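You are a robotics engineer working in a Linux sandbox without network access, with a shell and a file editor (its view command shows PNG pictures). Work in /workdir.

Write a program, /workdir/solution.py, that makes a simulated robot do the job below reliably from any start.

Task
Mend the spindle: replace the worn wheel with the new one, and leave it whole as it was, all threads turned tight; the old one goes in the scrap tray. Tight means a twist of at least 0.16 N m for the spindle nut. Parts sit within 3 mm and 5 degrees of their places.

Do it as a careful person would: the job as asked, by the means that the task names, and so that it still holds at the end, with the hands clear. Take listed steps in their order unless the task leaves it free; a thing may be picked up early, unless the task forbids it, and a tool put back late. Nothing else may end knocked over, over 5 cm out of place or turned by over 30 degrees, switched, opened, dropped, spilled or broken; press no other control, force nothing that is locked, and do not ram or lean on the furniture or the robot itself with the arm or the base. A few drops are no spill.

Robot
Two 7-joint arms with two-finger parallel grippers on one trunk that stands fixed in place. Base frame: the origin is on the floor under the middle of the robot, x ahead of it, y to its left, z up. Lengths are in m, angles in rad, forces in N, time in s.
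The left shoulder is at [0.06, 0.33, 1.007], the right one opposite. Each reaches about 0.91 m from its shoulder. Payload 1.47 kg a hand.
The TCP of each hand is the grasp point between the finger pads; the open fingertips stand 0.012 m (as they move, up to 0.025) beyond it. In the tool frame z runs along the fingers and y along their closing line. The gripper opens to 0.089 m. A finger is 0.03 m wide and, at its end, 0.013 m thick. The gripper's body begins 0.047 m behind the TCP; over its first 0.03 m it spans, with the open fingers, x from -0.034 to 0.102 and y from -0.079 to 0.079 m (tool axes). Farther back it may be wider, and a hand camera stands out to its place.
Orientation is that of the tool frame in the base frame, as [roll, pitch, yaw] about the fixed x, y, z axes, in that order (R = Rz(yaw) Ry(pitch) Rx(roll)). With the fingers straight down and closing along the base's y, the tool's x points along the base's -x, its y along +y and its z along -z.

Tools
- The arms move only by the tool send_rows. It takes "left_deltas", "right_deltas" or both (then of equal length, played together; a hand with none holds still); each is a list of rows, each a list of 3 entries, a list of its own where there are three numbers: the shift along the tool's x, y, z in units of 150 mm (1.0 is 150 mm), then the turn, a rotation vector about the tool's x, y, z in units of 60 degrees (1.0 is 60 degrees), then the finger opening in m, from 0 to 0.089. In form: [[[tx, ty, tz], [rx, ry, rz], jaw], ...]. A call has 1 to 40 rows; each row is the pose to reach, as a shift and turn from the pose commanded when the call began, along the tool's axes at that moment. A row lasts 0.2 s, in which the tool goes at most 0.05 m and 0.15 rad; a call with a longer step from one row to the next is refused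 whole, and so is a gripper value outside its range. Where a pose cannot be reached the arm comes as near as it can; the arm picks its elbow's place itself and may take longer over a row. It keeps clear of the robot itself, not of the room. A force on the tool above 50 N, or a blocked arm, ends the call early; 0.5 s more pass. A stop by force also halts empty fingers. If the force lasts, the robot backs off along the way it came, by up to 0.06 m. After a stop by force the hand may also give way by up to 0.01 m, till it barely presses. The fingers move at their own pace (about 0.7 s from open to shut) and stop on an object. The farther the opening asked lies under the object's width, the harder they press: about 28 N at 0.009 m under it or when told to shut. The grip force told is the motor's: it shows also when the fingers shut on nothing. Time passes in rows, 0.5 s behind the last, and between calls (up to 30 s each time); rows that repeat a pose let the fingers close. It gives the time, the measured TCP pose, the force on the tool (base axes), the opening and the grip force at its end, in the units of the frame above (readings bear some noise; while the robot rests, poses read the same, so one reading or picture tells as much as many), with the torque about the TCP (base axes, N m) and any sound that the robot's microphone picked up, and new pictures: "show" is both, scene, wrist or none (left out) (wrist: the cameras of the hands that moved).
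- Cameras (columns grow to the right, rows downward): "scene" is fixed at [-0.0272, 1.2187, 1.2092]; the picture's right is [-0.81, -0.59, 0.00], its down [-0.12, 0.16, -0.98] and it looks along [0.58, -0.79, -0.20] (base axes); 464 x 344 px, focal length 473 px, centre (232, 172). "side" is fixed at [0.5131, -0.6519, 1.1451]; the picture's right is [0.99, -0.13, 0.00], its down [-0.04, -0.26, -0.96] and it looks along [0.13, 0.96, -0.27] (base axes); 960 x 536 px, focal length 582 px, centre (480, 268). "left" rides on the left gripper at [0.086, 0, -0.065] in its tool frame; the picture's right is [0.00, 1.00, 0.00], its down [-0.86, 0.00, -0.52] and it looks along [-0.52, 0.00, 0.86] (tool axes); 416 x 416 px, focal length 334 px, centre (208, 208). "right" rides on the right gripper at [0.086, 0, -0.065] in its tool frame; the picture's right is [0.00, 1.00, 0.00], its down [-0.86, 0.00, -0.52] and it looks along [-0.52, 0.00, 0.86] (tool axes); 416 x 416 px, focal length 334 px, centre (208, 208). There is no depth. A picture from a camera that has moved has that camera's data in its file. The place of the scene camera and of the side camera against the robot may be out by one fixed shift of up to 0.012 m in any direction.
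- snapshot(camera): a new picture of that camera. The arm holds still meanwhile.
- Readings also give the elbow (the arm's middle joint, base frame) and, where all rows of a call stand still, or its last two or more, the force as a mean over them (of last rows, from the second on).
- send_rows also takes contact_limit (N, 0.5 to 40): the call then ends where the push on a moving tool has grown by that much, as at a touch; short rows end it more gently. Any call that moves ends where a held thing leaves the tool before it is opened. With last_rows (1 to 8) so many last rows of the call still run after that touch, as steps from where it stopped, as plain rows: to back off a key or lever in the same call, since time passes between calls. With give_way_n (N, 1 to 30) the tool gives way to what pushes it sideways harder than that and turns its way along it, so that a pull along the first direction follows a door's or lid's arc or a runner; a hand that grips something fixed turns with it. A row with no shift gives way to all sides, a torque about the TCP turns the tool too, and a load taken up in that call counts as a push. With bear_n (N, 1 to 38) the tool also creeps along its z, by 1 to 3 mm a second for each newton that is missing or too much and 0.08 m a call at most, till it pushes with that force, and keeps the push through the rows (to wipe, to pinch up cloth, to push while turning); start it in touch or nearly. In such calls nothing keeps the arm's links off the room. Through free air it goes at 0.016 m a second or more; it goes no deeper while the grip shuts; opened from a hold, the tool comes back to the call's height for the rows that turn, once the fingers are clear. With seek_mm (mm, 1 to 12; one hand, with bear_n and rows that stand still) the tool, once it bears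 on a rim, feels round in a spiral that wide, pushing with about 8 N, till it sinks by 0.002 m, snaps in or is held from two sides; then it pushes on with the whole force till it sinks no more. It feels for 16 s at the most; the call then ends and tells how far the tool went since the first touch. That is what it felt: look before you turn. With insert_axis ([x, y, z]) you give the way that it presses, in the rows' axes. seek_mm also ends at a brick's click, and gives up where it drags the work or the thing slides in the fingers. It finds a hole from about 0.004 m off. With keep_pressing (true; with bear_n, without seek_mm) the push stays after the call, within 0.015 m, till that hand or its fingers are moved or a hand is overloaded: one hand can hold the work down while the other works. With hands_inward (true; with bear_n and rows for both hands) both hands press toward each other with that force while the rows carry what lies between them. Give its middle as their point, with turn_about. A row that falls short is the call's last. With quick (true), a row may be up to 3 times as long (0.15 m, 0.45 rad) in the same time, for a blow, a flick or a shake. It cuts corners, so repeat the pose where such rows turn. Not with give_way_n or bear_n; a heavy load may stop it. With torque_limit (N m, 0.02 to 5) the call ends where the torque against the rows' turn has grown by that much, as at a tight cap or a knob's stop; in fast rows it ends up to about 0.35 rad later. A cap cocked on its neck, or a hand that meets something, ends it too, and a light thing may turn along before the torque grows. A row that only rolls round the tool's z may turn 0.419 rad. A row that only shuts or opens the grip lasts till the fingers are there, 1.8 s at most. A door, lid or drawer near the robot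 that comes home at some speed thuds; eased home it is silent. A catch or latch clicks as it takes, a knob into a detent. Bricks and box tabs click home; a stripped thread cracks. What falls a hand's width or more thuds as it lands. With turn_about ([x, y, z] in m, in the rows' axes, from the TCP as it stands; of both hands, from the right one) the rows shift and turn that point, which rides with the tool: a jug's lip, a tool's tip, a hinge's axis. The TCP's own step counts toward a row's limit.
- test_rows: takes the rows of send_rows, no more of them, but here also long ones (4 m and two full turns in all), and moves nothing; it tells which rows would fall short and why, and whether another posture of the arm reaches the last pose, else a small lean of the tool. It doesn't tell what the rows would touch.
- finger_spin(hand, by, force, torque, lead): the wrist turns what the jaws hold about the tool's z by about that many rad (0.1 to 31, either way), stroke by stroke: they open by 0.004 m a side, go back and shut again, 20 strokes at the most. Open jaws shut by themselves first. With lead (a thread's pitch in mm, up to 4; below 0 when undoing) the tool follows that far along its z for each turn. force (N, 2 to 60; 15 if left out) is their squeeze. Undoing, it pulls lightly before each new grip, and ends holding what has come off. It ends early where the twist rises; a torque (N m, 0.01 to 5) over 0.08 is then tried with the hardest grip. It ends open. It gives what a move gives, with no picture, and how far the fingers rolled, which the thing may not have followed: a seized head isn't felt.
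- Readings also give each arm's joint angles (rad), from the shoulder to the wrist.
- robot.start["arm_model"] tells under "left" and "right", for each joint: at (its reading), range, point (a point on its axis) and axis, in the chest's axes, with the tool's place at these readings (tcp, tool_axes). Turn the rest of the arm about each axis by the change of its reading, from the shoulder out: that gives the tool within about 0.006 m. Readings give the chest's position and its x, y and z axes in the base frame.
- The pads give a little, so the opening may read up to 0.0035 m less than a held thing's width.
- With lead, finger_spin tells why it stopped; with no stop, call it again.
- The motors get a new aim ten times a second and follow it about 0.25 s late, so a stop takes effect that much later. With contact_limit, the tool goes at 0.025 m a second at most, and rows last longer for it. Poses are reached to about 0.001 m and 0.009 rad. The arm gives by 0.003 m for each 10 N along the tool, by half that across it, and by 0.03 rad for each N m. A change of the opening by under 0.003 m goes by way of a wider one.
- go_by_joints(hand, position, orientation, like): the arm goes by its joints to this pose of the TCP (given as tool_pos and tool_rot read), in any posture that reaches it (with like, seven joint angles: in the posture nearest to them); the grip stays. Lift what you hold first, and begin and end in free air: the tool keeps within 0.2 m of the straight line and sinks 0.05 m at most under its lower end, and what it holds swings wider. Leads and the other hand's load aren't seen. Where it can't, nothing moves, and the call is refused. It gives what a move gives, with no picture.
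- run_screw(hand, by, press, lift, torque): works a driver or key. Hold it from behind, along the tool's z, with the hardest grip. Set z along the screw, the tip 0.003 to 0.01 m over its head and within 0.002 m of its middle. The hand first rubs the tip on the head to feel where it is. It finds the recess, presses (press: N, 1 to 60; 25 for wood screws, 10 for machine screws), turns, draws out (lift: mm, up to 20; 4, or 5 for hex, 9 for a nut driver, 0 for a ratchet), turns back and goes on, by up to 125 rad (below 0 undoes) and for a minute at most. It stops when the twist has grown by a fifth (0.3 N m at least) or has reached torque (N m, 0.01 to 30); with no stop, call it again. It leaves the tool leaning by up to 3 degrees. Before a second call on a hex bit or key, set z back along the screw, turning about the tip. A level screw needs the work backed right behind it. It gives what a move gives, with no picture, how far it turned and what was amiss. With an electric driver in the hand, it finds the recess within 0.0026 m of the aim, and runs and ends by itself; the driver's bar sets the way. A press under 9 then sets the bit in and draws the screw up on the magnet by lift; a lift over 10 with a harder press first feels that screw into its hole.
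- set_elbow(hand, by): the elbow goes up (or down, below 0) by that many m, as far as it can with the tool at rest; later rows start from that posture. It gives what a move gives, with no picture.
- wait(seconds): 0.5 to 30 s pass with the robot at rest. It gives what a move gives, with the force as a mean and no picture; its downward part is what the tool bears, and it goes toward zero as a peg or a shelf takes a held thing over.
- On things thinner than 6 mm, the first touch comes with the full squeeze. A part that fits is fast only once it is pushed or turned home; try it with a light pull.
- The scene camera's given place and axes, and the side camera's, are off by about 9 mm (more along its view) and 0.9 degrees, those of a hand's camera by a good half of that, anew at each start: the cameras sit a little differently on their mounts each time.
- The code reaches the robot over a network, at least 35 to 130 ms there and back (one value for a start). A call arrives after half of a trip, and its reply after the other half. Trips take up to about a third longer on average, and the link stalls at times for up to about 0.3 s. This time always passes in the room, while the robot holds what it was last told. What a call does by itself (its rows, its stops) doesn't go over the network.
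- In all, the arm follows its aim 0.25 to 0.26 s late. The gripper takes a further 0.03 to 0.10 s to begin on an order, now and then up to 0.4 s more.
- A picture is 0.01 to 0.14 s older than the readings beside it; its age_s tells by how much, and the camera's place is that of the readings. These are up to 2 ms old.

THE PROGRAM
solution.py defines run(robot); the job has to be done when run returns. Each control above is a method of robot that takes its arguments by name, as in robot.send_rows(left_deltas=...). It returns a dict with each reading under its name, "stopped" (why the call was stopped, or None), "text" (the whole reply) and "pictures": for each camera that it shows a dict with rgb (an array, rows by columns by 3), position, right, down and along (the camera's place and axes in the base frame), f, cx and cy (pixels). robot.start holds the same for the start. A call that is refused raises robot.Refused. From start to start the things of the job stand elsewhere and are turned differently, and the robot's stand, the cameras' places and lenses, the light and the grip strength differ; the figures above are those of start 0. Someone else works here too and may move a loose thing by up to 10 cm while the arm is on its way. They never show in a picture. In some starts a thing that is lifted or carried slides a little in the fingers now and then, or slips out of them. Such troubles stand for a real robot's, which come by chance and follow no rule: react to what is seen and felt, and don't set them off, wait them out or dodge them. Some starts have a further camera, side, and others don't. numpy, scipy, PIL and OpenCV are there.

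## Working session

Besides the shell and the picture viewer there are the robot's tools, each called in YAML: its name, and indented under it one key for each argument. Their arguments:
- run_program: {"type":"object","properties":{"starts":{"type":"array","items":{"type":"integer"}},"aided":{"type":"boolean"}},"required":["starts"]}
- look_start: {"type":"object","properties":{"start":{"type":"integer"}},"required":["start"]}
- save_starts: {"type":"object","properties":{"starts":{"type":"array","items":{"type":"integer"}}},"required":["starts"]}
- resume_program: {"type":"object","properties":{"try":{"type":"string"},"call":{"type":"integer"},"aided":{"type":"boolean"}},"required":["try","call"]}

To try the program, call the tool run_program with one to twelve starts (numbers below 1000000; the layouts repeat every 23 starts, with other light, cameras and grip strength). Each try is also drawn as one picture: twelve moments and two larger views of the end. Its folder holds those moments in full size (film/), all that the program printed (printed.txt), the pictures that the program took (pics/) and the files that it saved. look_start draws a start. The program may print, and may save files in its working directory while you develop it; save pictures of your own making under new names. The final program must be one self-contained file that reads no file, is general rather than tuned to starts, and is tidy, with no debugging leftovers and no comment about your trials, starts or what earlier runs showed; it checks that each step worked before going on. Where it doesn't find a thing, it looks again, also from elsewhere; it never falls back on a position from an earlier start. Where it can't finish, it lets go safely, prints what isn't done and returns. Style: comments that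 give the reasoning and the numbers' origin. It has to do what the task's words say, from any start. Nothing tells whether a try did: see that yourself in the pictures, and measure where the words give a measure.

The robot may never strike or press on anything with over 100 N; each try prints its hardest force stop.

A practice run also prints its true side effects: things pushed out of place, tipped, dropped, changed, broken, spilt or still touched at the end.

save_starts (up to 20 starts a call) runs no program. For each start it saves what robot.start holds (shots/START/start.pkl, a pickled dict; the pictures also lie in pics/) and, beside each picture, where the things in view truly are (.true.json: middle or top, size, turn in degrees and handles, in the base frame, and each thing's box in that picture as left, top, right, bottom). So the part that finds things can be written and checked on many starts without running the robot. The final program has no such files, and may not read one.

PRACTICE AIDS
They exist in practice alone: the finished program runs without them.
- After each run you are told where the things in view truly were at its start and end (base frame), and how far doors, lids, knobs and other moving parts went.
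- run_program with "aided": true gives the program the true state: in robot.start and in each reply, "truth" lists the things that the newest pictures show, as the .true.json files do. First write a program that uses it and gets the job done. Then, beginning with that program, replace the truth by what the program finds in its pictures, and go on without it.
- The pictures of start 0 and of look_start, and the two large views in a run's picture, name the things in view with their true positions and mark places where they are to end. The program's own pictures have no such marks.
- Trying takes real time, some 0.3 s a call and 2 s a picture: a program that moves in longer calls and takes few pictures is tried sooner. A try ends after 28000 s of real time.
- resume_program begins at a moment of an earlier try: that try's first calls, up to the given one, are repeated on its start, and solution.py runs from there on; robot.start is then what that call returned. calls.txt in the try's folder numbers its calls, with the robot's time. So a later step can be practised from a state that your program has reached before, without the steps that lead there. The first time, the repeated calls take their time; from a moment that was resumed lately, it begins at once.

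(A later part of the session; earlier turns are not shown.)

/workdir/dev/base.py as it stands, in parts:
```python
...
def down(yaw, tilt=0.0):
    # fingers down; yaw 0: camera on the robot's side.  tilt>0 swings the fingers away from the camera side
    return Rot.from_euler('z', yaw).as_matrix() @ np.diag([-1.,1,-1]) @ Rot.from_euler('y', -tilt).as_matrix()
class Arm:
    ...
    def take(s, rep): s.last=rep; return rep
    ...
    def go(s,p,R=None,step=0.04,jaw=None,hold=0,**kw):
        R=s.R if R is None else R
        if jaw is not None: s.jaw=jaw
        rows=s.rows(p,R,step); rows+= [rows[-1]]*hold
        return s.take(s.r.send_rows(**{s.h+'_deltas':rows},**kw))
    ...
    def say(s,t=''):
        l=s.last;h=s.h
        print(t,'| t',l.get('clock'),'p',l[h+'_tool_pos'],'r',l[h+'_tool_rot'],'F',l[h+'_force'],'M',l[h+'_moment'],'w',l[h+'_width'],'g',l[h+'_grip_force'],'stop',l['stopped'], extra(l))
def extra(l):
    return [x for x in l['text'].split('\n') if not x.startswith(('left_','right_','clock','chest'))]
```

```bash
cd /workdir; ls runs/* runs/003_start0/pics; cut -c1-1500 runs/003_start0/printed.txt; cat runs/003_start0/calls.txt | cut -c1-200
```

```text
runs/003_start0:
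calls.txt
film
film.png
pics
printed.txt
solution.py

runs/003_start0/pics:
000_left.json
000_left.png
000_right.json
000_right.png
000_scene.json
000_scene.png
000_side.json
000_side.png
008_left.json
008_left.png
009_left.json
009_left.png
010_left.json
010_left.png
011_left.json
011_left.png
013_left.json
013_left.png
014_left.json
014_left.png
015_left.json
015_left.png
016_left.json
016_left.png
019_left.json
019_left.png
020_left.json
020_left.png
024_left.json
024_left.png
027_left.json
027_left.png
['stopped', 'text', 'clock', 'left_tool_pos', 'left_tool_rot', 'left_force', 'left_moment', 'left_width', 'left_grip_force', 'left_joint angles', 'left_elbow', 'right_tool_pos', 'right_tool_rot', 'right_force', 'right_moment', 'right_width', 'right_grip_force', 'right_joint angles', 'right_elbow', 'chest position', 'chest axes', 'truth', 'pictures', 'arm_model']
{'left': {'at': [1.67237, -0.86324, -0.78941, 1.63991, -0.66637, 2.08183, -2.41606], 'range': [[-3.05433, 3.05433], [-2.02458, 2.05949], [-3.05433, 3.05433], [-0.05236, 3.15905], [-3.05433, 3.05433], [-1.65806, 3.10669], [-3.05433, 3.05433]], 'point': [[0.06, 0.33, 0.0], [0.06, 0.33, 0.0], [0.0826, 0.5515, 0.1904], [0.1172, 0.5238, 0.2185], [0.3504, 0.3814, 0.4392], [0.3504, 0.3814, 0.4392], [0.4072, 0.331, 0.3422]], 'axis': [[0.0, 0.0, -1.0], [0.9949, -0.1013, 0.0], [-0.077, -0.756, -0.65], [0.7474, 0.3877, -0.5395], [-0.653, 0.5782, -0.4891], [0.6631, 0.7485, -0.0005], [0.0004, 0.0003, 1.0]], 'slides': [False, False, False, False, False, False, False], 'tcp': [0.4071, 0.3309, 0.1924], 'tool_axes': [[-1.0, -0.0005, 0.0004], [-0.0005, 1.0, -0.0003], [-0.0004, -0.0003, -1.0]]}, 'right': {'at': [0.51033, -0.0096, 0.23021, 1.39626, 0.0014, 1.75371, -2.40157], 'range': [[-3.05433, 3.05433], [-2.02458, 2.05949], [-3.05433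, 3.05433], [-0.05236, 3.15905], [-3.05433, 3.05433], [-1.65806, 3.10669], [-3.05433, 3.05433]], 'point': [[0.06, -0.33, 0.0], [0.06, -0.33, 0.0], [0.0576, -0.3314, 0.293], [0.0963, -0.2959, 0.2935], [0.3342, -0.0781, 0.4322], [0.3342, -0.0781, 0.4322], [0.3904, -0.0268, 0.3353]], 'axis': [[0.0, 0.0, 1.0], [-0.4884, 0.8726, 0.0], [-0.0083, -0.0047, 1.0], [-0.6746, 0.7382, -0.0022], [0.7255, 0.6636, 0.1827], [-0.6748, 0.738, -0.0008], [0.0011, -0.0001, -1.0]], 'slides': [False, False, False, False, False, False, False], 'tcp': [0.3906, -0.0268, 0.1855], 'tool_axes'
['Refused', '__class__', '__delattr__', '__dict__', '__dir__', '__doc__', '__eq__', '__firstlineno__', '__format__', '__ge__', '__getattr__', '__getattribute__', '__getstate__', '__gt__', '__hash__', '__init__', '__init_subclass__', '__le__', '__lt__', '__module__', '__ne__', '__new__', '__reduce__', '__reduce_ex__', '__repr__', '__setattr__', '__sizeof__', '__static_attributes__', '__str__', '__subclasshook__', '__weakref__', '_answer', '_n', 'start']
(0.705, 0.25, 0.93) {'stopped': None, 'text': 'every row is in reach', 'every row is in reach': '', 'truth': [{'name': 'backing flange', 'centre': [0.705, 0.25, 0.82], 'size': [0.042, 0.042, 0.01], 'yaw': -90.0, 'tilt': 0, 'foot_top_z': [0.815, 0.825]}, {'name': 'sanding drum', 'centre': [0.705, 0.25, 0.834], 'size': [0.05, 0.05, 0.018], 'yaw': -90.0, 'tilt': 0, 'foot_top_z': [0.825, 0.843]}, {'name': 'spacer', 'centre': [0.705, 0.25, 0.849], 'size': [0.024, 0.024, 0.012], 'yaw': -90.0, 'tilt': 0, 'foot_top_z': [0.843, 0.855]}, {'name': 'new wheel', 'centre': [0.629, 0.422, 0.748], 'size': [0.058, 0.058, 0.016], 'yaw': 120.0, 'tilt': 0, 'foot_top_z': [0.74, 0.756]}, {'name': 'clamp flange', 'centre': [0.705, 0.25, 0.876], 'size': [0.038, 0.038, 0.01], 'yaw': -90.0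, 'tilt': 0, 'foot_top_z': [0.871, 0.881]}, {'name': 'spindle nut', 'centre': [0.705, 0.25, 0.892], 'size': [0.032, 0.032, 0.02], 'yaw': -90.0, 'tilt': 0, 'foot_top_z': [0.882, 0.902]}, {'name': 'dust hood', 'centre': [0.718, 0.25, 0.909], 'size': [0.1, 0.097, 0.054], 'yaw': -90.0, 'tilt': 0, 'foot_top_z': [0.882, 0.936]}, {'name': 'worn wheel', 'centre': [0.705, 0.25, 0.863], 'size': [0.058, 0.058, 0.016], 'yaw': -90.0, 'tilt': 0, 'foot_top_z': [0.855, 0.871]}, {'name': 'scrap', 'top': [0.645, -0.05, 0.744], 'size': [0.122, 0.122], 'yaw': -90.0}]}
(0.705, 0.25, 1.05) {'stopped': None, 'text': 'every row is in reach', 'every row is in reach': '', 'truth': [{'name': 'backing flange', 'centre': [0.705, 0.25, 0.82], 'size': [0.042, 0.042, 0.01], 'yaw': -90.0, 'tilt': 0, 'foot_top_z': [0.815, 0.825]}, {'name': 'sanding drum', 'centre': [0.705, 0.25, 0.834], 'size': [0.05, 0.05, 0.018], 'yaw': -90.0, 'tilt': 0, 'foot_top_z': [0.825, 0.843]}, {'name': 'spacer', 'centre': [0.705, 0.25, 0.849], 'size': [0.024, 0.024, 0.012], 'yaw': -90.0, 'tilt': 0, 'foot_top_z': [0.843, 0.855]}, {'name': 'new wheel', 'centre': [0.629, 0.422, 0.748], 'size': [0.058, 0.058, 0.016], 'yaw': 120.0, 'tilt': 0, 'foot_top_z': [0.74, 0.756]}, {'name': 'clamp flange', 'centre': [0.705, 0.25, 0.876], 'size': [0.038, 0.038, 0.01], 'yaw': -90.0, 'tilt': 0, 'foot_top_z': [0.871, 0.881]}, {'name': 'spindle nut', 'centre': [0.705, 0.25, 0.892], 'size': [0.032, 0.032, 0.02], 'yaw': -90.0, 'tilt': 0, 'foot_top_z': [0.882, 0.902]}, {'name': 'dust hood', 'centre': [0.718, 0.25, 0.909], 'size': [0.1, 0.097, 0.054], 'yaw': -90.0, 'tilt': 0, 'foot_top_z': [0.882, 0.936]}, {'name': 'worn wheel', 'centre': [0.705, 0.25, 0.863], 'size': [0.058, 0.058, 0.016], 'yaw': -90.0, 'tilt': 0, 'foot_top_z': [0.855, 0.871]}, {'name':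 'scrap', 'top': [0.645, -0.05, 0.744], 'size': [0.122, 0.122], 'yaw': -90.0}]}
(0.77, 0.43, 0.75) {'stopped': None, 'text': 'every row is in reach', 'every row is in reach': '', 'truth': [{'name': 'backing flange', 'centre': [0.705, 0.25, 0.82], 'size': [0.042, 0.042, 0.01], 'yaw': -90.0, 'tilt': 0, 'foot_top_z': [0.815, 0.825]}, {'name': 'sanding drum', 'centre': [0.705, 0.25, 0.834], 'size': [0.05, 0.05, 0.018], 'yaw': -90.0, 'tilt': 0, 'foot_top_z': [0.825, 0.843]}, {'name': 'spacer', 'centre': [0.705, 0.25, 0.849], 'size': [0.024, 0.024, 0.012], 'yaw': -90.0, 'tilt': 0, 'foot_top_z': [0.843, 0.855]}, {'name': 'new wheel', 'centre': [0.629, 0.422, 0.748], 'size': [0.058, 0.058, 0.016], 'yaw': 120.0, 'tilt': 0, 'foot_top_z': [0.74, 0.756]}, {'name': 'clamp flange', 'centre': [0.705, 0.25, 0.876], 'size': [0.038, 0.038, 0.01], 'yaw': -90.0, 'tilt': 0, 'foot_top_z': [0.871, 0.881]}, {'name': 'spindle nut', 'centre': [0.705, 0.25, 0.892], 'size': [0.032, 0.032, 0.02], 'yaw': -90.0, 'tilt': 0, 'foot_top_z': [0.882, 0.902]}, {'name': 'dust hood', 'centre': [0.718, 0.25, 0.909], 'size': [0.1, 0.097, 0.054], 'yaw': -90.0, 'tilt': 0, 'foot_top_z': [0.882, 0.936]}, {'name': 'worn wheel', 'centre': [0.705, 0.25, 0.863], 'size': [0.058, 0.058, 0.016], 'yaw': -90.0, 'tilt': 0, 'foot_top_z': [0.855, 0.871]}, {'name': 'scrap', 'top': [0.645, -0.05, 0.744], 'size': [0.122, 0.122], 'yaw': -90.0}]}
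(0.82, 0.33, 0.75) {'stopped': None, 'text': 'left hand would fall short: row 12, 13 (row 12: the arm is stretched; short by 0.007 m and 0.0 rad; no clear posture reaches the last pose from here; it does with the tool turned by [0.0, -0.524, 0.0] rad about the base axes)', 'left hand would fall short': 'row 12, 13 (row 12: the arm is stretched; short by 0.007 m and 0.0 rad; no clear posture reaches the last pose from here; it does with the tool turned by [0.0, -0.524, 0.0] rad about the base axes)', 'truth': [{'name': 'backing flange', 'centre': [0.705, 0.25, 0.82], 'size': [0.042, 0.042, 0.01], 'yaw': -90.0, 'tilt': 0, 'foot_top_z': [0.815, 0.825]}, {'name': 'sanding drum', 'centre': [0.705, 0.25, 0.834], 'size': [0.05, 0.05, 0.018], 'yaw': -90.0, 'tilt': 0, 'foot_top_z': [0.825, 0.843]}, {'name': 'spacer', 'centre': [0.705, 0.25, 0.849], 'size': [0.024, 0.024, 0.012], 'yaw': -90.0, 'tilt': 0, 'foot_top_z': [0.843, 0.855]}, {'name': 'new wheel', 'centre': [0.629, 0.422, 0.748], 'size': [0.058, 0.058, 0.016], 'yaw': 120.0, 'tilt': 0, 'foot_top_z': [0.74, 0.756]}, {'name': 'clamp flange', 'centre': [0.705, 0.25, 0.876], 'size': [0.038, 0.038, 0.01], 'yaw': -90.0, 'tilt': 0, 'foot_top_z': [0.871, 0.881]}, {'name': 'spindle nut', 'centre': [0.705, 0.25, 0.892], 'size': [0.032, 0.032, 0.02], 'yaw': -90.0, 'tilt': 0, 'foot_top_z': [0.882, 0.902]}, {'name': 'dust hood', 'centre': [0.718, 0.25, 0.909], 'size': [0.1, 0.097, 0.054], 'yaw': -90.0, 'tilt': 0, 'foot_top_z': [0.882, 0.936
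(0.86, 0.33, 0.75) {'stopped': None, 'text': 'left hand would fall short: row 11, 12, 13 (row 11: the arm is stretched; short by 0.012 m and 0.0 rad; no clear posture reaches the last pose from here)', 'left hand would fall short': 'row 11, 12, 13 (row 11: the arm is stretched; short by 0.012 m and 0.0 rad; no clear posture reaches the last pose from here)', 'truth': [{'name': 'backing flange', 'centre': [0.705, 0.25, 0.82], 'size': [0.042, 0.042, 0.01], 'yaw': -90.0, 'tilt': 0, 'foot_top_z': [0.815, 0.825]}, {'name': 'sanding drum', 'centre': [0.705, 0.25, 0.834], 'size': [0.05, 0.05, 0.018], 'yaw': -90.0, 'tilt': 0, 'foot_top_z': [0.825, 0.843]}, {'name': 'spacer', 'centre': [0.705, 0.25, 0.849], 'size': [0.024, 0.024, 0.012], 'yaw': -90.0, 'tilt': 0, 'foot_top_z': [0.843, 0.855]}, {'name': 'new wheel', 'centre': [0.629, 0.422, 0.748], 'size': [0.058, 0.058, 0.016], 'yaw': 120.0, 'tilt': 0, 'foot_top_z': [0.74, 0.756]}, {'name': 'clamp flange', 'centre': [0.705, 0.25, 0.876], 'size': [0.038, 0.038, 0.01], 'yaw': -90.0, 'tilt': 0, 'foot_top_z': [0.871, 0.881]}, {'name': 'spindle nut', 'centre': [0.705, 0.25, 0.892], 'size': [0.032, 0.032, 0.02], 'yaw': -90.0, 'tilt': 0, 'foot_top_z': [0.882, 0.902]}, {'name': 'dust hood', 'centre': [0.718, 0.25, 0.909], 'size': [0.1, 0.097, 0.054], 'yaw': -90.0, 'tilt': 0, 'foot_top_z': [0.882, 0.936]}, {'name': 'worn wheel', 'centre': [0.705, 0.25, 0.863], 'size': [0.058, 0.058, 0.016], 'yaw': -90.0, 'tilt': 0, 'foot_top_z': [0.855, 0.871]}
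(0.9, 0.33, 0.75) {'stopped': None, 'text': 'left hand would fall short: row 11, 12, 13, 14 (row 11: the arm is stretched; short by 0.024 m and 0.0 rad; no clear posture reaches the last pose from here)', 'left hand would fall short': 'row 11, 12, 13, 14 (row 11: the arm is stretched; short by 0.024 m and 0.0 rad; no clear posture reaches the last pose from here)', 'truth': [{'name': 'backing flange', 'centre': [0.705, 0.25, 0.82], 'size': [0.042, 0.042, 0.01], 'yaw': -90.0, 'tilt': 0, 'foot_top_z': [0.815, 0.825]}, {'name': 'sanding drum', 'centre': [0.705, 0.25, 0.834], 'size': [0.05, 0.05, 0.018], 'yaw': -90.0, 'tilt': 0, 'foot_top_z': [0.825, 0.843]}, {'name': 'spacer', 'centre': [0.705, 0.25, 0.849], 'size': [0.024, 0.024, 0.012], 'yaw': -90.0, 'tilt': 0, 'foot_top_z': [0.843, 0.855]}, {'name': 'new wheel', 'centre': [0.629, 0.422, 0.748], 'size': [0.058, 0.058, 0.016], 'yaw': 120.0, 'tilt': 0, 'foot_top_z': [0.74, 0.756]}, {'name': 'clamp flange', 'centre': [0.705, 0.25, 0.876], 'size': [0.038, 0.038, 0.01], 'yaw': -90.0, 'tilt': 0, 'foot_top_z': [0.871, 0.881]}, {'name': 'spindle nut', 'centre': [0.705, 0.25, 0.892], 'size': [0.032, 0.032, 0.02], 'yaw': -90.0, 'tilt': 0, 'foot_top_z': [0.882, 0.902]}, {'name': 'dust hood', 'centre': [0.718, 0.25, 0.909], 'size': [0.1, 0.097, 0.054], 'yaw': -90.0, 'tilt': 0, 'foot_top_z': [0.882, 0.936]}, {'name': 'worn wheel', 'centre': [0.705, 0.25, 0.863], 'size': [0.058, 0.058, 0.016], 'yaw': -90.0, 'tilt': 0, 'foot_top_z': [0.855, 
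(0.645, -0.1, 0.78) {'stopped': None, 'text': 'every row is in reach', 'every row is in reach': '', 'truth': [{'name': 'backing flange', 'centre': [0.705, 0.25, 0.82], 'size': [0.042, 0.042, 0.01], 'yaw': -90.0, 'tilt': 0, 'foot_top_z': [0.815, 0.825]}, {'name': 'sanding drum', 'centre': [0.705, 0.25, 0.834], 'size': [0.05, 0.05, 0.018], 'yaw': -90.0, 'tilt': 0, 'foot_top_z': [0.825, 0.843]}, {'name': 'spacer', 'centre': [0.705, 0.25, 0.849], 'size': [0.024, 0.024, 0.012], 'yaw': -90.0, 'tilt': 0, 'foot_top_z': [0.843, 0.855]}, {'name': 'new wheel', 'centre': [0.629, 0.422, 0.748], 'size': [0.058, 0.058, 0.016], 'yaw': 120.0, 'tilt': 0, 'foot_top_z': [0.74, 0.756]}, {'name': 'clamp flange', 'centre': [0.705, 0.25, 0.876], 'size': [0.038, 0.038, 0.01], 'yaw': -90.0, 'tilt': 0, 'foot_top_z': [0.871, 0.881]}, {'name': 'spindle nut', 'centre': [0.705, 0.25, 0.892], 'size': [0.032, 0.032, 0.02], 'yaw': -90.0, 'tilt': 0, 'foot_top_z': [0.882, 0.902]}, {'name': 'dust hood', 'centre': [0.718, 0.25, 0.909], 'size': [0.1, 0.097, 0.054], 'yaw': -90.0, 'tilt': 0, 'foot_top_z': [0.882, 0.936]}, {'name': 'worn wheel', 'centre': [0.705, 0.25, 0.863], 'size': [0.058, 0.058, 0.016], 'yaw': -90.0, 'tilt': 0, 'foot_top_z': [0.855, 0.871]}, {'name': 'scrap', 'top': [0.645, -0.05, 0.744], 'size': [0.122, 0.122], 'yaw': -90.0}]}
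{'stopped': None, 'text': "clock: 2.3\nleft_tool_pos: [0.6003, 0.249, 1.0492]\nleft_tool_rot: [3.14, -0.004, 3.141]\nleft_force: [-0.1, 0.1, -0.1]\nleft_moment: [0.03, 0.01, -0.01]\nleft_width: 0.0886\nleft_grip_force: 0.1\nleft_joint angles: [2.3, -0.871, -1.489, 1.442, -0.878, 1.721, -2.459]\nleft_elbow: [0.2472, 0.4614, 1.1989]\nright_tool_pos: [0.3905, -0.0264, 1.1933]\nright_tool_rot: [-3.14, 0.002, 3.14]\nright_force: [-0.5, 0.5, 0.5]\nright_moment: [0.02, -0.04, -0.02]\nright_width: 0.0888\nright_grip_force: 0.1\nright_joint angles: [0.51, -0.01, 0.23, 1.396, 0.002, 1.754, -2.402]\nright_elbow: [0.0979, -0.2967, 1.2972]\nleft joints allow a turn about the tool's z of: [0.698, -5.934]\nchest position: [-0.0006, -0.0, 1.0068]\nchest axes: [[1.0, -0.0001, 0.0001], [0.0001, 1.0, 0.0], [-0.0001, 0.0, 1.0]]", 'clock': 2.3, 'left_tool_pos': [0.6003, 0.249, 1.0492], 'left_tool_rot': [3.14, -0.004, 3.141], 'left_force': [-0.1, 0.1, -0.1], 'left_moment': [0.03, 0.01, -0.01], 'left_width': 0.0886, 'left_grip_force': 0.1, 'left_joint angles': [2.3, -0.871, -1.489, 1.442, -0.878, 1.721, -2.459], 'left_elbow': [0.2472, 0.4614, 1.1989], 'right_tool_pos': [0.3905, -0.0264, 1.1933], 'right_tool_rot': [-3.14, 0.002, 3.14], 'right_force': [-0.5, 0.5, 0.5], 'right_moment': [0.02, -0.04, -0.02], 'right_width': 0.0888, 'right_grip_force': 0.1, 'right_joint angles': [0.51, -0.01, 0.23, 1.396, 0.002, 1.754, -2.402], 'right_elbow': [0.0979, -0.2967, 1.2972], "left joints allow a turn about the
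 | t 3.5 p [0.7009, 0.2513, 1.0023] r [-3.141, -0.003, -3.141] F [0.3, -0.1, 0.5] M [0.04, 0.05, 0.01] w 0.0886 g 0.2 stop None ["left joints allow a turn about the tool's z of: [0.349, -5.934]"]
 | t 4.4 p [0.7295, 0.2488, 0.9702] r [-3.138, 0.005, -3.14] F [-0.9, -0.3, 0.2] M [0.02, -0.03, -0.02] w 0.0886 g 0.1 stop None ["left joints allow a turn about the tool's z of: [0.349, -5.934]"]
 | t 5.6 p [0.7194, 0.2213, 1.0] r [3.135, 0.353, -3.141] F [-0.3, 0.6, 0.9] M [0.0, -0.02, 0.01] w 0.0886 g 0.1 stop None ["left joints allow a turn about the tool's z of: [0.698, -5.76]"]
 | t 7.1 p [0.7611, 0.2995, 0.9995] r [-3.139, 0.35, 3.14] F [0.2, -0.5, 0.2] M [0.0, 0.0, 0.0] w 0.0886 g 0.0 stop None ["left joints allow a turn about the tool's z of: [0.349, -5.934]"]
 | t 8.8 p [0.5987, 0.2504, 0.998] r [-3.141, 0.349, 3.14] F [-0.1, -0.2, -0.4] M [0.06, -0.01, 0.01] w 0.0886 g 0.1 stop None ["left joints allow a turn about the tool's z of: [0.873, -6.283]"]
 | t 10.2 p [0.6222, 0.2476, 0.8804] r [3.141, 0.702, -3.141] F [-0.5, -0.1, 0.3] M [-0.02, -0.01, -0.02] w 0.0886 g 0.1 stop None ["left joints allow a turn about the tool's z of: [1.396, -5.236]"]
 | t 11.1 p [0.6287, 0.2503, 0.8502] r [-3.136, 0.893, -3.136] F [0.5, 0.0, -0.5] M [0.01, -0.04, 0.02] w 0.0886 g 0.0 stop None ["left joints allow a turn about the tool's z of: [2.443, -5.061]"]
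 | t 13.0 p [0.5502, 0.2523, 0.9998] r [3.14, 0.009, -3.141] F [0.3, -0.1, 0.7] M [0.04, 0.0, -0.02] w 0.0886 g 0.1 stop None ["left joints allow a turn about the tool's z of: [0.698, -5.934]"]
 | t 15.7 p [0.6923, 0.0852, 0.9514] r [3.141, -0.003, 3.136] F [0.5, 0.6, 0.6] M [-0.02, -0.03, 0.0] w 0.0886 g 0.0 stop None ['left hand out of reach, approached as far as the arm can: row 6 (row 6: joint 1 at its end (1 is at the shoulder); short by 0.008 m and 0.0 rad)', "left joints allow a turn about the tool's z of: [0.524, -5.411]"]
 | t 17.4 p [0.7103, 0.0847, 0.8869] r [-3.141, 0.004, -3.138] F [0.3, -0.1, -0.1] M [-0.01, -0.01, -0.02] w 0.0886 g 0.1 stop None ['left hand out of reach, approached as far as the arm can: row 2 (row 2: joint 1 at its end (1 is at the shoulder); short by 0.003 m and 0.0 rad)', "left joints allow a turn about the tool's z of: [0.524, -5.411]"]
 | t 18.1 p [0.7084, 0.0842, 0.8964] r [-3.141, 0.004, -3.138] F [0.0, -0.5, -0.9] M [-0.01, -0.02, 0.01] w 0.0886 g 0.0 stop None ['left hand out of reach, approached as far as the arm can: row 1 (row 1: joint 1 at its end (1 is at the shoulder); short by 0.028 m and 0.0 rad)', "left joints allow a turn about the tool's z of: [0.524, -5.411]"]
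 | t 20.7 p [0.6286, 0.4195, 1.0009] r [-3.134, 0.004, 3.139] F [1.1, -0.4, -0.3] M [0.05, -0.03, -0.01] w 0.0886 g 0.0 stop None ["left joints allow a turn about the tool's z of: [0.349, -6.109]", 'heard: pop']
 | t 22.4 p [0.6314, 0.4209, 0.7979] r [3.138, -0.001, 3.141] F [0.7, 0.7, 1.0] M [0.02, -0.03, 0.01] w 0.0886 g 0.1 stop None ["left joints allow a turn about the tool's z of: [0.349, -6.283]"]
 | t 24.2 p [0.6309, 0.4204, 1.0015] r [3.14, -0.003, -3.14] F [0.0, 0.1, -0.3] M [-0.02, 0.01, 0.0] w 0.0886 g 0.0 stop None ["left joints allow a turn about the tool's z of: [0.349, -6.109]"]
{'stopped': None, 'text': 'taken', 'taken': '', 'truth': [{'name': 'backing flange', 'centre': [0.705, 0.25, 0.82], 'size': [0.042, 0.042, 0.01], 'yaw': -90.0, 'tilt': 0, 'foot_top_z': [0.815, 0.825]}, {'name': 'sanding drum', 'centre': [0.705, 0.25, 0.834], 'size': [0.05, 0.05, 0.018], 'yaw': -90.0, 'tilt': 0, 'foot_top_z': [0.825, 0.843]}, {'name': 'spacer', 'centre': [0.705, 0.25, 0.849], 'size': [0.024, 0.024, 0.012], 'yaw': -90.0, 'tilt': 0, 'foot_top_z': [0.843, 0.855]}, {'name': 'new wheel', 'centre': [0.629, 0.422, 0.748], 'size': [0.058, 0.058, 0.016], 'yaw': 120.0, 'tilt': 0, 'foot_top_z': [0.74, 0.756]}, {'name': 'clamp flange', 'centre': [0.705, 0.25, 0.876], 'size': [0.038, 0.038, 0.01], 'yaw': -90.0, 'tilt': 0, 'foot_top_z': [0.871, 0.881]}, {'name': 'spindle nut', 'centre': [0.705, 0.25, 0.892], 'size': [0.032, 0.032, 0.02], 'yaw': -90.0, 'tilt': 0, 'foot_top_z': [0.882, 0.902]}, {'name': 'dust hood', 'centre': [0.718, 0.25, 0.91], 'size': [0.1, 0.097, 0.054], 'yaw': -90.0, 'tilt': 0, 'foot_top_z': [0.883, 0.937]}, {'name': 'worn wheel', 'centre': [0.705, 0.25, 0.863], 'size': [0.058, 0.058, 0.016], 'yaw': -90.0, 'tilt': 0, 'foot_top_z': [0.855, 0.871]}, {'name': 'scrap',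 'top': [0.645, -0.05, 0.744], 'size': [0.122, 0.122], 'yaw': -90.0}, {'name': 'leaflet', 'centre': [1.043, 0.396, 0.873], 'size': [0.42, 0.193, 0.265], 'yaw': -87.0, 'tilt': 0, 'foot_top_z': [0.74, 1.005]}]}
1 0.1 s test_rows
2 0.1 s test_rows
3 0.2 s test_rows
4 0.2 s test_rows
5 0.3 s test_rows
6 0.3 s test_rows
7 0.4 s test_rows
8 2.3 s send_rows
9 3.5 s send_rows
10 4.4 s send_rows
11 5.6 s send_rows
12 7.1 s send_rows
13 8.8 s send_rows
14 10.2 s send_rows
15 11.1 s send_rows
16 13.0 s send_rows
17 15.7 s send_rows
18 17.4 s send_rows
19 18.1 s send_rows
20 20.7 s send_rows
21 22.4 s send_rows
22 24.2 s send_rows
23 24.2 s snapshot
```

View /workdir/runs/003_start0/film.png

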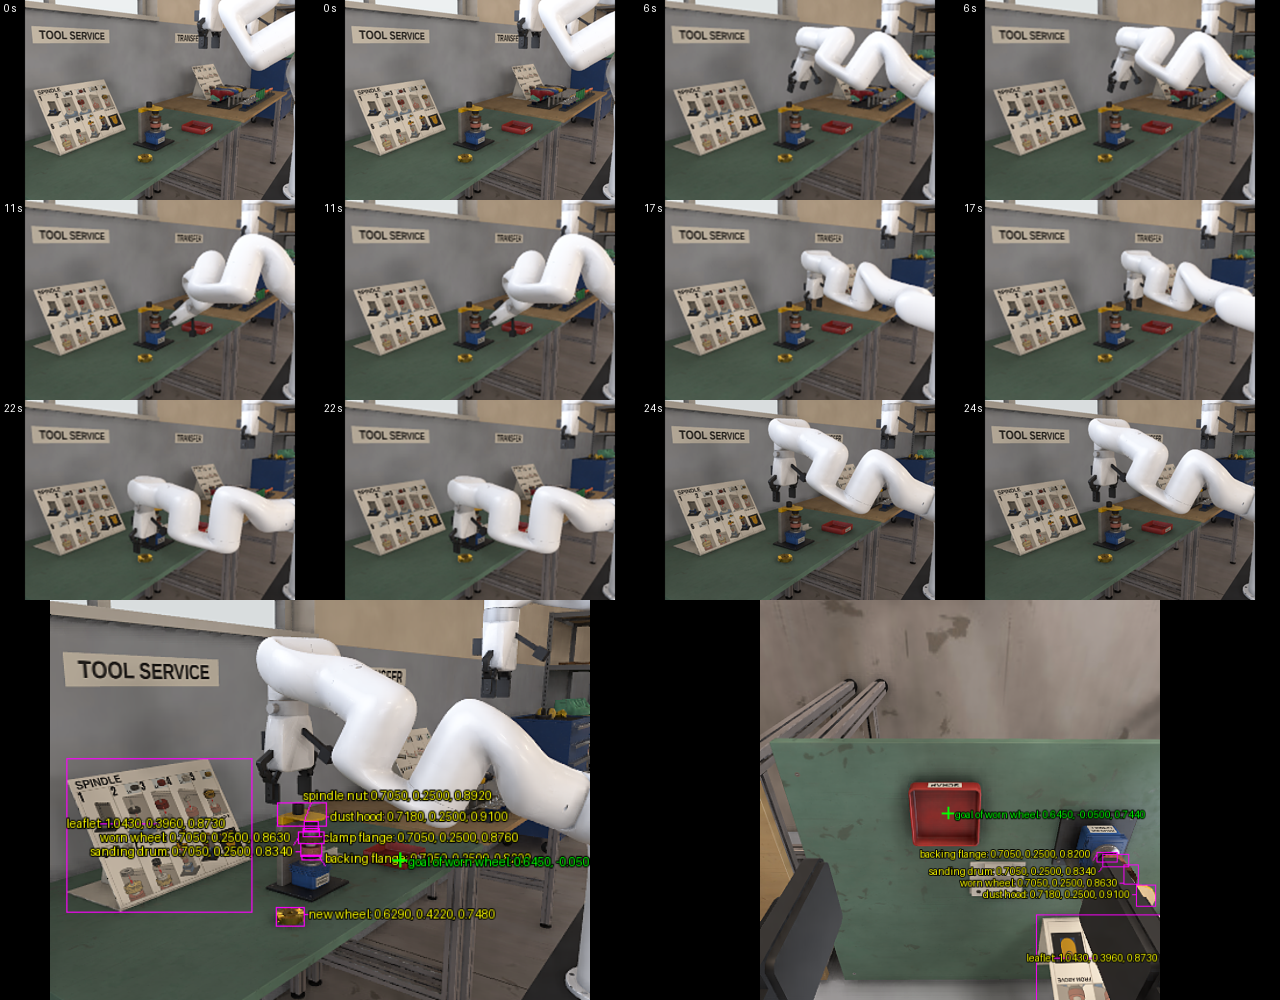

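```bash
cd /workdir; cat > dev/sheet.py <<'EOF'
import sys,glob
from PIL import Image, ImageDraw
def sheet(files,out,cols=4,sc=1.0,crop=None,rot=False):
    ims=[Image.open(f).convert('RGB') for f in files]
    if crop: ims=[i.crop(crop) for i in ims]
    if rot: ims=[i.rotate(180) for i in ims]
    ims=[i.resize((int(i.size[0]*sc),int(i.size[1]*sc)),Image.LANCZOS) for i in ims]
    w=max(i.size[0] for i in ims);h=max(i.size[1] for i in ims)
    S=Image.new('RGB',(w*min(cols,len(ims)),h*((len(ims)+cols-1)//cols)))
    for k,im in enumerate(ims):
        ImageDraw.Draw(im).text((3,3),files[k].split('/')[-1][:-4],fill=(255,0,255))
        S.paste(im,((k%cols)*w,(k//cols)*h))
    S.save(out)
if __name__=='__main__':
    sheet(sys.argv[4:],sys.argv[1],int(sys.argv[2]),float(sys.argv[3]))
EOF
python3 -c "
import sys; sys.path.insert(0,'dev')
from sheet import sheet
P='runs/003_start0/pics/%03d_left.png'
sheet([P%i for i in (8,9,10,11,13,14,15,16,19,20,24,27)],'v/a.png',4,1.1,rot=True)
"
```

```text
(no output)
```

View /workdir/v/a.png

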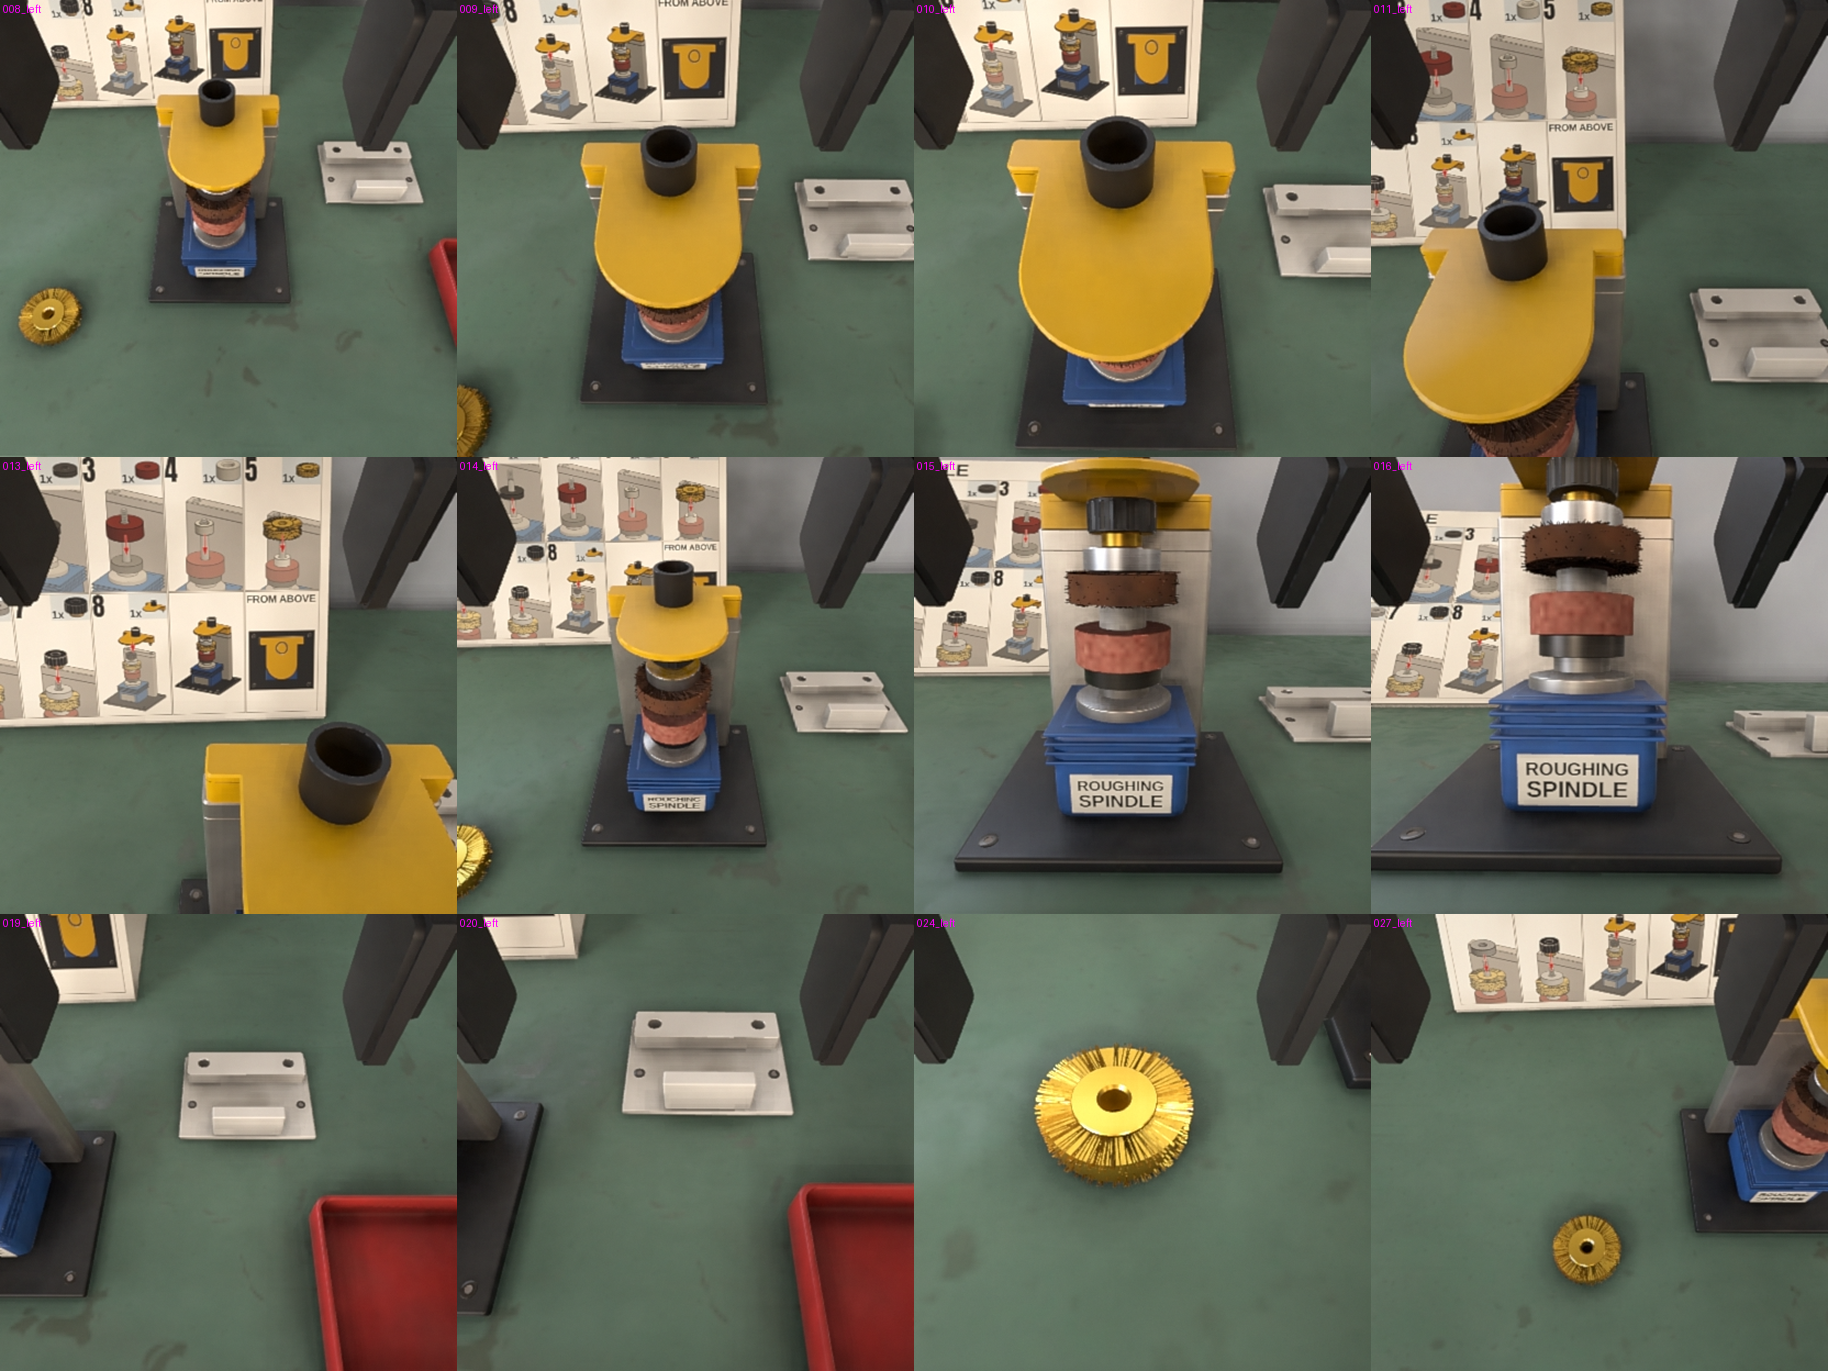

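```bash
cd /workdir; python3 - <<'EOF'
import ast,pickle
L=open('runs/003_start0/printed.txt').read().split('\n')
m=ast.literal_eval(L[1]); pickle.dump(m,open('dev/arm_model0.pkl','wb'))
print(m['right']['tool_axes'])
EOF
cat > dev/kin.py <<'EOF'
class Kin:
    def __init__(s, m, chest=(0,0,1.007)):
        s.q0=np.array(m['at']); s.lim=np.array(m['range'])
        s.pt=np.array(m['point'])+chest; s.ax=np.array(m['axis']); s.ax/=np.linalg.norm(s.ax,axis=1)[:,None]
        s.tcp=np.array(m['tcp'])+chest; s.R0=Rot.from_matrix(np.array(m['tool_axes']).T).as_matrix()
    def fk(s,q):
        R=np.eye(3); t=np.zeros(3); P=[];A=[]
        Rs=Rot.from_rotvec(s.ax*(np.asarray(q)-s.q0)[:,None]).as_matrix()
        for i in range(7):
            P.append(R@s.pt[i]+t); A.append(R@s.ax[i])
            t=t+R@(s.pt[i]-Rs[i]@s.pt[i]); R=R@Rs[i]
        return R@s.tcp+t, R@s.R0, np.array(P), np.array(A)
    def ik(s,p,R,q,pref=None):
        q=np.array(q,float)
        for it in range(150):
            pp,RR,P,A=s.fk(q)
            e=np.r_[p-pp,0.3*Rot.from_matrix(R@RR.T).as_rotvec()]
            J=np.vstack([np.cross(A,pp-P).T,0.3*A.T])
            J=np.vstack([J,[0,0,0.1,0,0,0,0]]); e=np.r_[e,-0.1*q[2]]
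            dq=J.T@np.linalg.solve(J@J.T+1e-4*np.eye(7),e)
            dq*=min(1,0.3/max(1e-9,np.abs(dq).max()))
            q=np.clip(q+dq,s.lim[:,0],s.lim[:,1])
            if np.abs(dq).max()<1e-4: break
        return q,np.linalg.norm(e[:6])
EOF
python3 - <<'EOF'
exec(open('/workdir/dev/base.py').read()); exec(open('/workdir/dev/kin.py').read())
np.set_printoptions(precision=3,suppress=True,linewidth=150)
m=pickle.load(open('/workdir/dev/arm_model0.pkl','rb'))
k=Kin(m['left'])
print(k.fk([2.3, -0.871, -1.489, 1.442, -0.878, 1.721, -2.459])[:2])
for h in ('left','right'):
    k=Kin(m[h]); print(h,k.fk(np.zeros(7)))
    for yaw in (0,1.57,-1.57,3.14):
        print(yaw,k.ik(np.array([.705,.25 if h=='left' else -.25,.9]),down(yaw),[0,0.8,0,1.8,0,1,0]))
for i in range(23):
    s=pickle.load(open(f'/workdir/shots/{i}/start.pkl','rb')); print(i,s['left_joint angles'],s['right_joint angles'],s['left_tool_rot'][2],s['right_tool_rot'][2])
EOF
```

```text
[[-1.0, -0.0007, -0.0011], [-0.0007, 1.0, -0.0001], [0.0011, -0.0001, -1.0]]
(array([0.599, 0.25 , 1.05 ]), array([[-1.   ,  0.   , -0.005],
       [ 0.   ,  1.   ,  0.002],
       [ 0.005,  0.002, -1.   ]]))
left (array([-0.041,  0.33 ,  1.889]), array([[-1.,  0.,  0.],
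       [-0., -1.,  0.],
       [ 0.,  0.,  1.]]), array([[ 0.06 ,  0.33 ,  1.007],
       [ 0.06 ,  0.33 ,  1.007],
       [ 0.06 ,  0.33 ,  1.3  ],
       [ 0.112,  0.33 ,  1.3  ],
       [ 0.035,  0.33 ,  1.643],
       [ 0.035,  0.33 ,  1.643],
       [-0.041,  0.33 ,  1.74 ]]), array([[ 0.,  0., -1.],
       [-0.,  1.,  0.],
       [-0., -0., -1.],
       [-0.,  1., -0.],
       [ 0., -0., -1.],
       [-0.,  1., -0.],
       [-0., -0., -1.]]))
0 (array([ 0.124,  0.689, -0.001,  1.255,  0.001,  1.197,  3.054]), np.float64(0.06305477072810572))
1.57 (array([ 0.123,  0.689,  0.   ,  1.256, -0.   ,  1.197, -1.448]), np.float64(1.4186087008191794e-06))
-1.57 (array([ 0.124,  0.689, -0.   ,  1.255, -0.   ,  1.197,  1.695]), np.float64(1.0372461784690862e-06))
3.14 (array([ 0.124,  0.689,  0.   ,  1.256, -0.   ,  1.197,  0.122]), np.float64(3.307384739707204e-07))
right (array([-0.041, -0.33 ,  1.889]), array([[-1., -0.,  0.],
       [ 0., -1.,  0.],
       [ 0.,  0.,  1.]]), array([[ 0.06 , -0.33 ,  1.007],
       [ 0.06 , -0.33 ,  1.007],
       [ 0.06 , -0.33 ,  1.3  ],
       [ 0.113, -0.33 ,  1.3  ],
       [ 0.035, -0.33 ,  1.642],
       [ 0.035, -0.33 ,  1.642],
       [-0.041, -0.33 ,  1.739]]), array([[ 0.,  0.,  1.],
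       [ 0.,  1.,  0.],
       [ 0., -0.,  1.],
       [ 0.,  1., -0.],
       [ 0.,  0.,  1.],
       [ 0.,  1., -0.],
       [ 0.,  0.,  1.]]))
0 (array([ 0.124,  0.689, -0.001,  1.256,  0.001,  1.197,  3.054]), np.float64(0.06304638453083769))
1.57 (array([ 0.123,  0.689, -0.   ,  1.256,  0.   ,  1.197,  1.695]), np.float64(1.0315477473853946e-06))
-1.57 (array([ 0.123,  0.689,  0.   ,  1.256,  0.   ,  1.197, -1.448]), np.float64(1.4188411355740458e-06))
3.14 (array([0.123, 0.689, 0.   , 1.255, 0.   , 1.197, 0.125]), np.float64(3.324263018047206e-07))
0 [1.672, -0.864, -0.789, 1.641, -0.667, 2.082, -2.416] [0.51, -0.009, 0.23, 1.396, 0.002, 1.754, -2.402] -3.141 3.14
1 [1.166, -0.627, -0.435, 1.897, -0.258, 1.817, -2.402] [0.888, -0.244, -0.227, 1.649, -0.056, 1.73, -2.48] 3.142 3.142
2 [1.36, -0.791, -0.463, 1.838, -0.36, 2.014, -2.279] [0.407, 0.07, 0.223, 1.508, -0.016, 1.566, -2.512] -3.141 -3.142
3 [1.415, -0.693, -0.518, 1.763, -0.351, 1.979, -2.283] [0.595, -0.11, 0.063, 1.449, 0.007, 1.803, -2.484] 3.139 3.142
4 [1.182, -0.571, -0.45, 1.866, -0.243, 1.792, -2.4] [0.73, -0.227, -0.063, 1.866, -0.014, 1.501, -2.471] -3.141 3.14
5 [0.897, -0.044, 0.066, 1.552, 0.003, 1.632, -2.178] [-1.004, -0.709, 0.414, 2.114, 0.267, 1.689, 2.492] -3.139 -3.141
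6 [1.19, -0.81, -0.424, 2.002, -0.319, 1.888, -2.356] [0.789, -0.159, 0.066, 1.52, 0.01, 1.78, -2.286] -3.141 -3.141
7 [0.998, -0.731, -0.344, 1.967, -0.237, 1.868, -2.475] [0.756, -0.164, 0.089, 1.511, 0.014, 1.792, -2.295] 3.14 -3.141
8 [1.152, -0.785, -0.424, 2.046, -0.305, 1.824, -2.377] [0.658, -0.171, -0.009, 1.581, -0.002, 1.731, -2.492] -3.141 -3.141
9 [1.04, -0.559, -0.374, 1.906, -0.197, 1.758, -2.459] [0.855, -0.267, -0.185, 1.89, -0.049, 1.513, -2.461] 3.141 -3.14
10 [1.26, -0.73, -0.663, 2.046, -0.428, 1.696, -2.464] [0.909, -0.272, -0.237, 1.77, -0.063, 1.637, -2.466] -3.141 3.141
11 [1.281, -0.564, -0.489, 1.723, -0.269, 1.918, -2.377] [0.923, -0.298, -0.251, 1.885, -0.073, 1.546, -2.457] 3.14 3.141
12 [1.342, -0.909, -0.773, 1.979, -0.609, 1.848, -2.527] [0.737, -0.251, 0.093, 1.763, 0.023, 1.63, -2.314] -3.141 3.141
13 [0.538, 0.026, 0.288, 1.656, -0.007, 1.459, -2.314] [-1.065, -0.548, 0.452, 2.025, 0.229, 1.62, 2.48] 3.141 3.14
14 [1.162, -0.572, -0.435, 1.824, -0.239, 1.84, -2.414] [0.888, -0.243, -0.223, 1.663, -0.054, 1.716, -2.477] 3.141 -3.141
15 [0.829, -0.646, -0.435, 2.014, -0.258, 1.723, -2.707] [0.719, -0.195, -0.068, 1.627, -0.014, 1.71, -2.491] -3.141 -3.14
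16 [1.471, -0.731, -0.775, 2.005, -0.489, 1.689, -2.363] [0.611, -0.059, 0.087, 1.415, 0.003, 1.785, -2.443] 3.141 -3.141
17 [1.182, -0.714, -0.429, 1.929, -0.29, 1.868, -2.381] [0.836, -0.239, -0.173, 1.716, -0.042, 1.662, -2.477] -3.141 -3.141
18 [1.393, -0.731, -0.508, 1.833, -0.356, 1.951, -2.278] [0.77, -0.262, 0.065, 1.808, 0.017, 1.595, -2.307] -3.141 -3.141
19 [1.164, -0.714, -0.443, 2.04, -0.29, 1.758, -2.377] [0.834, -0.241, -0.176, 1.686, -0.042, 1.693, -2.484] 3.141 -3.141
20 [1.496, -0.749, -0.77, 1.7, -0.541, 1.972, -2.494] [0.726, -0.246, 0.096, 1.705, 0.023, 1.681, -2.32] 3.141 3.141
21 [1.166, -0.592, -0.435, 1.852, -0.246, 1.829, -2.409] [0.88, -0.264, -0.213, 1.759, -0.056, 1.641, -2.471] 3.141 3.14
22 [1.302, -0.817, -0.661, 2.053, -0.473, 1.765, -2.428] [0.625, -0.024, 0.106, 1.417, 0.002, 1.749, -2.41] -3.142 3.141
```

```bash
cd /workdir; cat >> dev/base.py <<'EOF'
def tip(w): return 0.012+math.sqrt(0.055**2-(0.0355-(0.0886-w)/2)**2)-0.042
def truth(rep,*names):
    return [(t['name'],t.get('centre'),t['yaw'],t.get('tilt')) for t in rep.get('truth',[]) if t['name'] in names]
def fine(a,p,R=None,n=2,**kw):
    R=a.R if R is None else R
    for i in range(n):
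        a.go(p,R,hold=1,**kw)
        if np.linalg.norm(a.p-p)<0.0004: break
EOF
sed -i "s/if not x.startswith(('left_','right_','clock','chest'))/if not x.startswith(('left_','right_','clock','chest','left joints allow','right joints allow'))/" dev/base.py
cat > dev/e2.py <<'EOF'
def run(robot):
    a=Arm(robot,'left'); k=Kin(robot.start['arm_model']['left'])
    def J(): print('   q',a.last['left_joint angles'],a.last['left_elbow'])
    p=np.array([0.60,0.25,1.08]); R=down(math.pi/2)
    q,e=k.ik(p,R,[0,0.8,0,1.8,0,1,-1.5]); print(q,e)
    try:
        a.take(robot.go_by_joints(hand='left',position=list(p),orientation=list(Rot.from_matrix(R).as_euler('xyz')),like=list(q)))
    except robot.Refused as ex: print('refused',ex); return
    a.say('gbj'); J()
    a.go((0.72,0.25,1.0),down(math.pi/2),hold=2,show='wrist'); a.say(); J()
    a.go((0.72,0.25,1.0),down(math.pi),hold=2,show='wrist'); a.say(); J()
    a.go((0.72,0.25,1.0),down(math.pi*1.5),hold=2,show='wrist'); a.say(); J()
    a.go((0.72,0.25,1.0),down(math.pi*1.85),hold=2,show='wrist'); a.say(); J()
    a.go((0.72,0.25,1.0),down(math.pi*1.2)); a.say(); J()
    a.go((0.738,0.25,0.98),down(math.pi),jaw=0.05,hold=2,show='wrist'); a.say(); J()
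    fine(a,np.array([0.738,0.25,0.940]),down(math.pi)); a.say('at port'); J()
    a.go(a.p,jaw=0.0,hold=2,show='both'); a.say('grip'); 
    p=a.p
    for dz in (0.002,0.004,0.006,0.008,0.010,0.014,0.02,0.03):
        a.go((0.738,0.25,0.940+dz),down(math.pi),hold=2); a.say('up %.3f'%dz)
    a.go((0.738,0.25,1.0),down(math.pi),hold=2,show='both'); a.say('up'); print(truth(a.last,'dust hood'))
    robot.snapshot(camera='side')
    a.go((0.70,0.18,1.0),down(math.pi),hold=2,show='wrist'); a.say('aside'); J()
EOF
cat dev/base.py dev/kin.py dev/e2.py > solution.py
```

```text
(no output)
```

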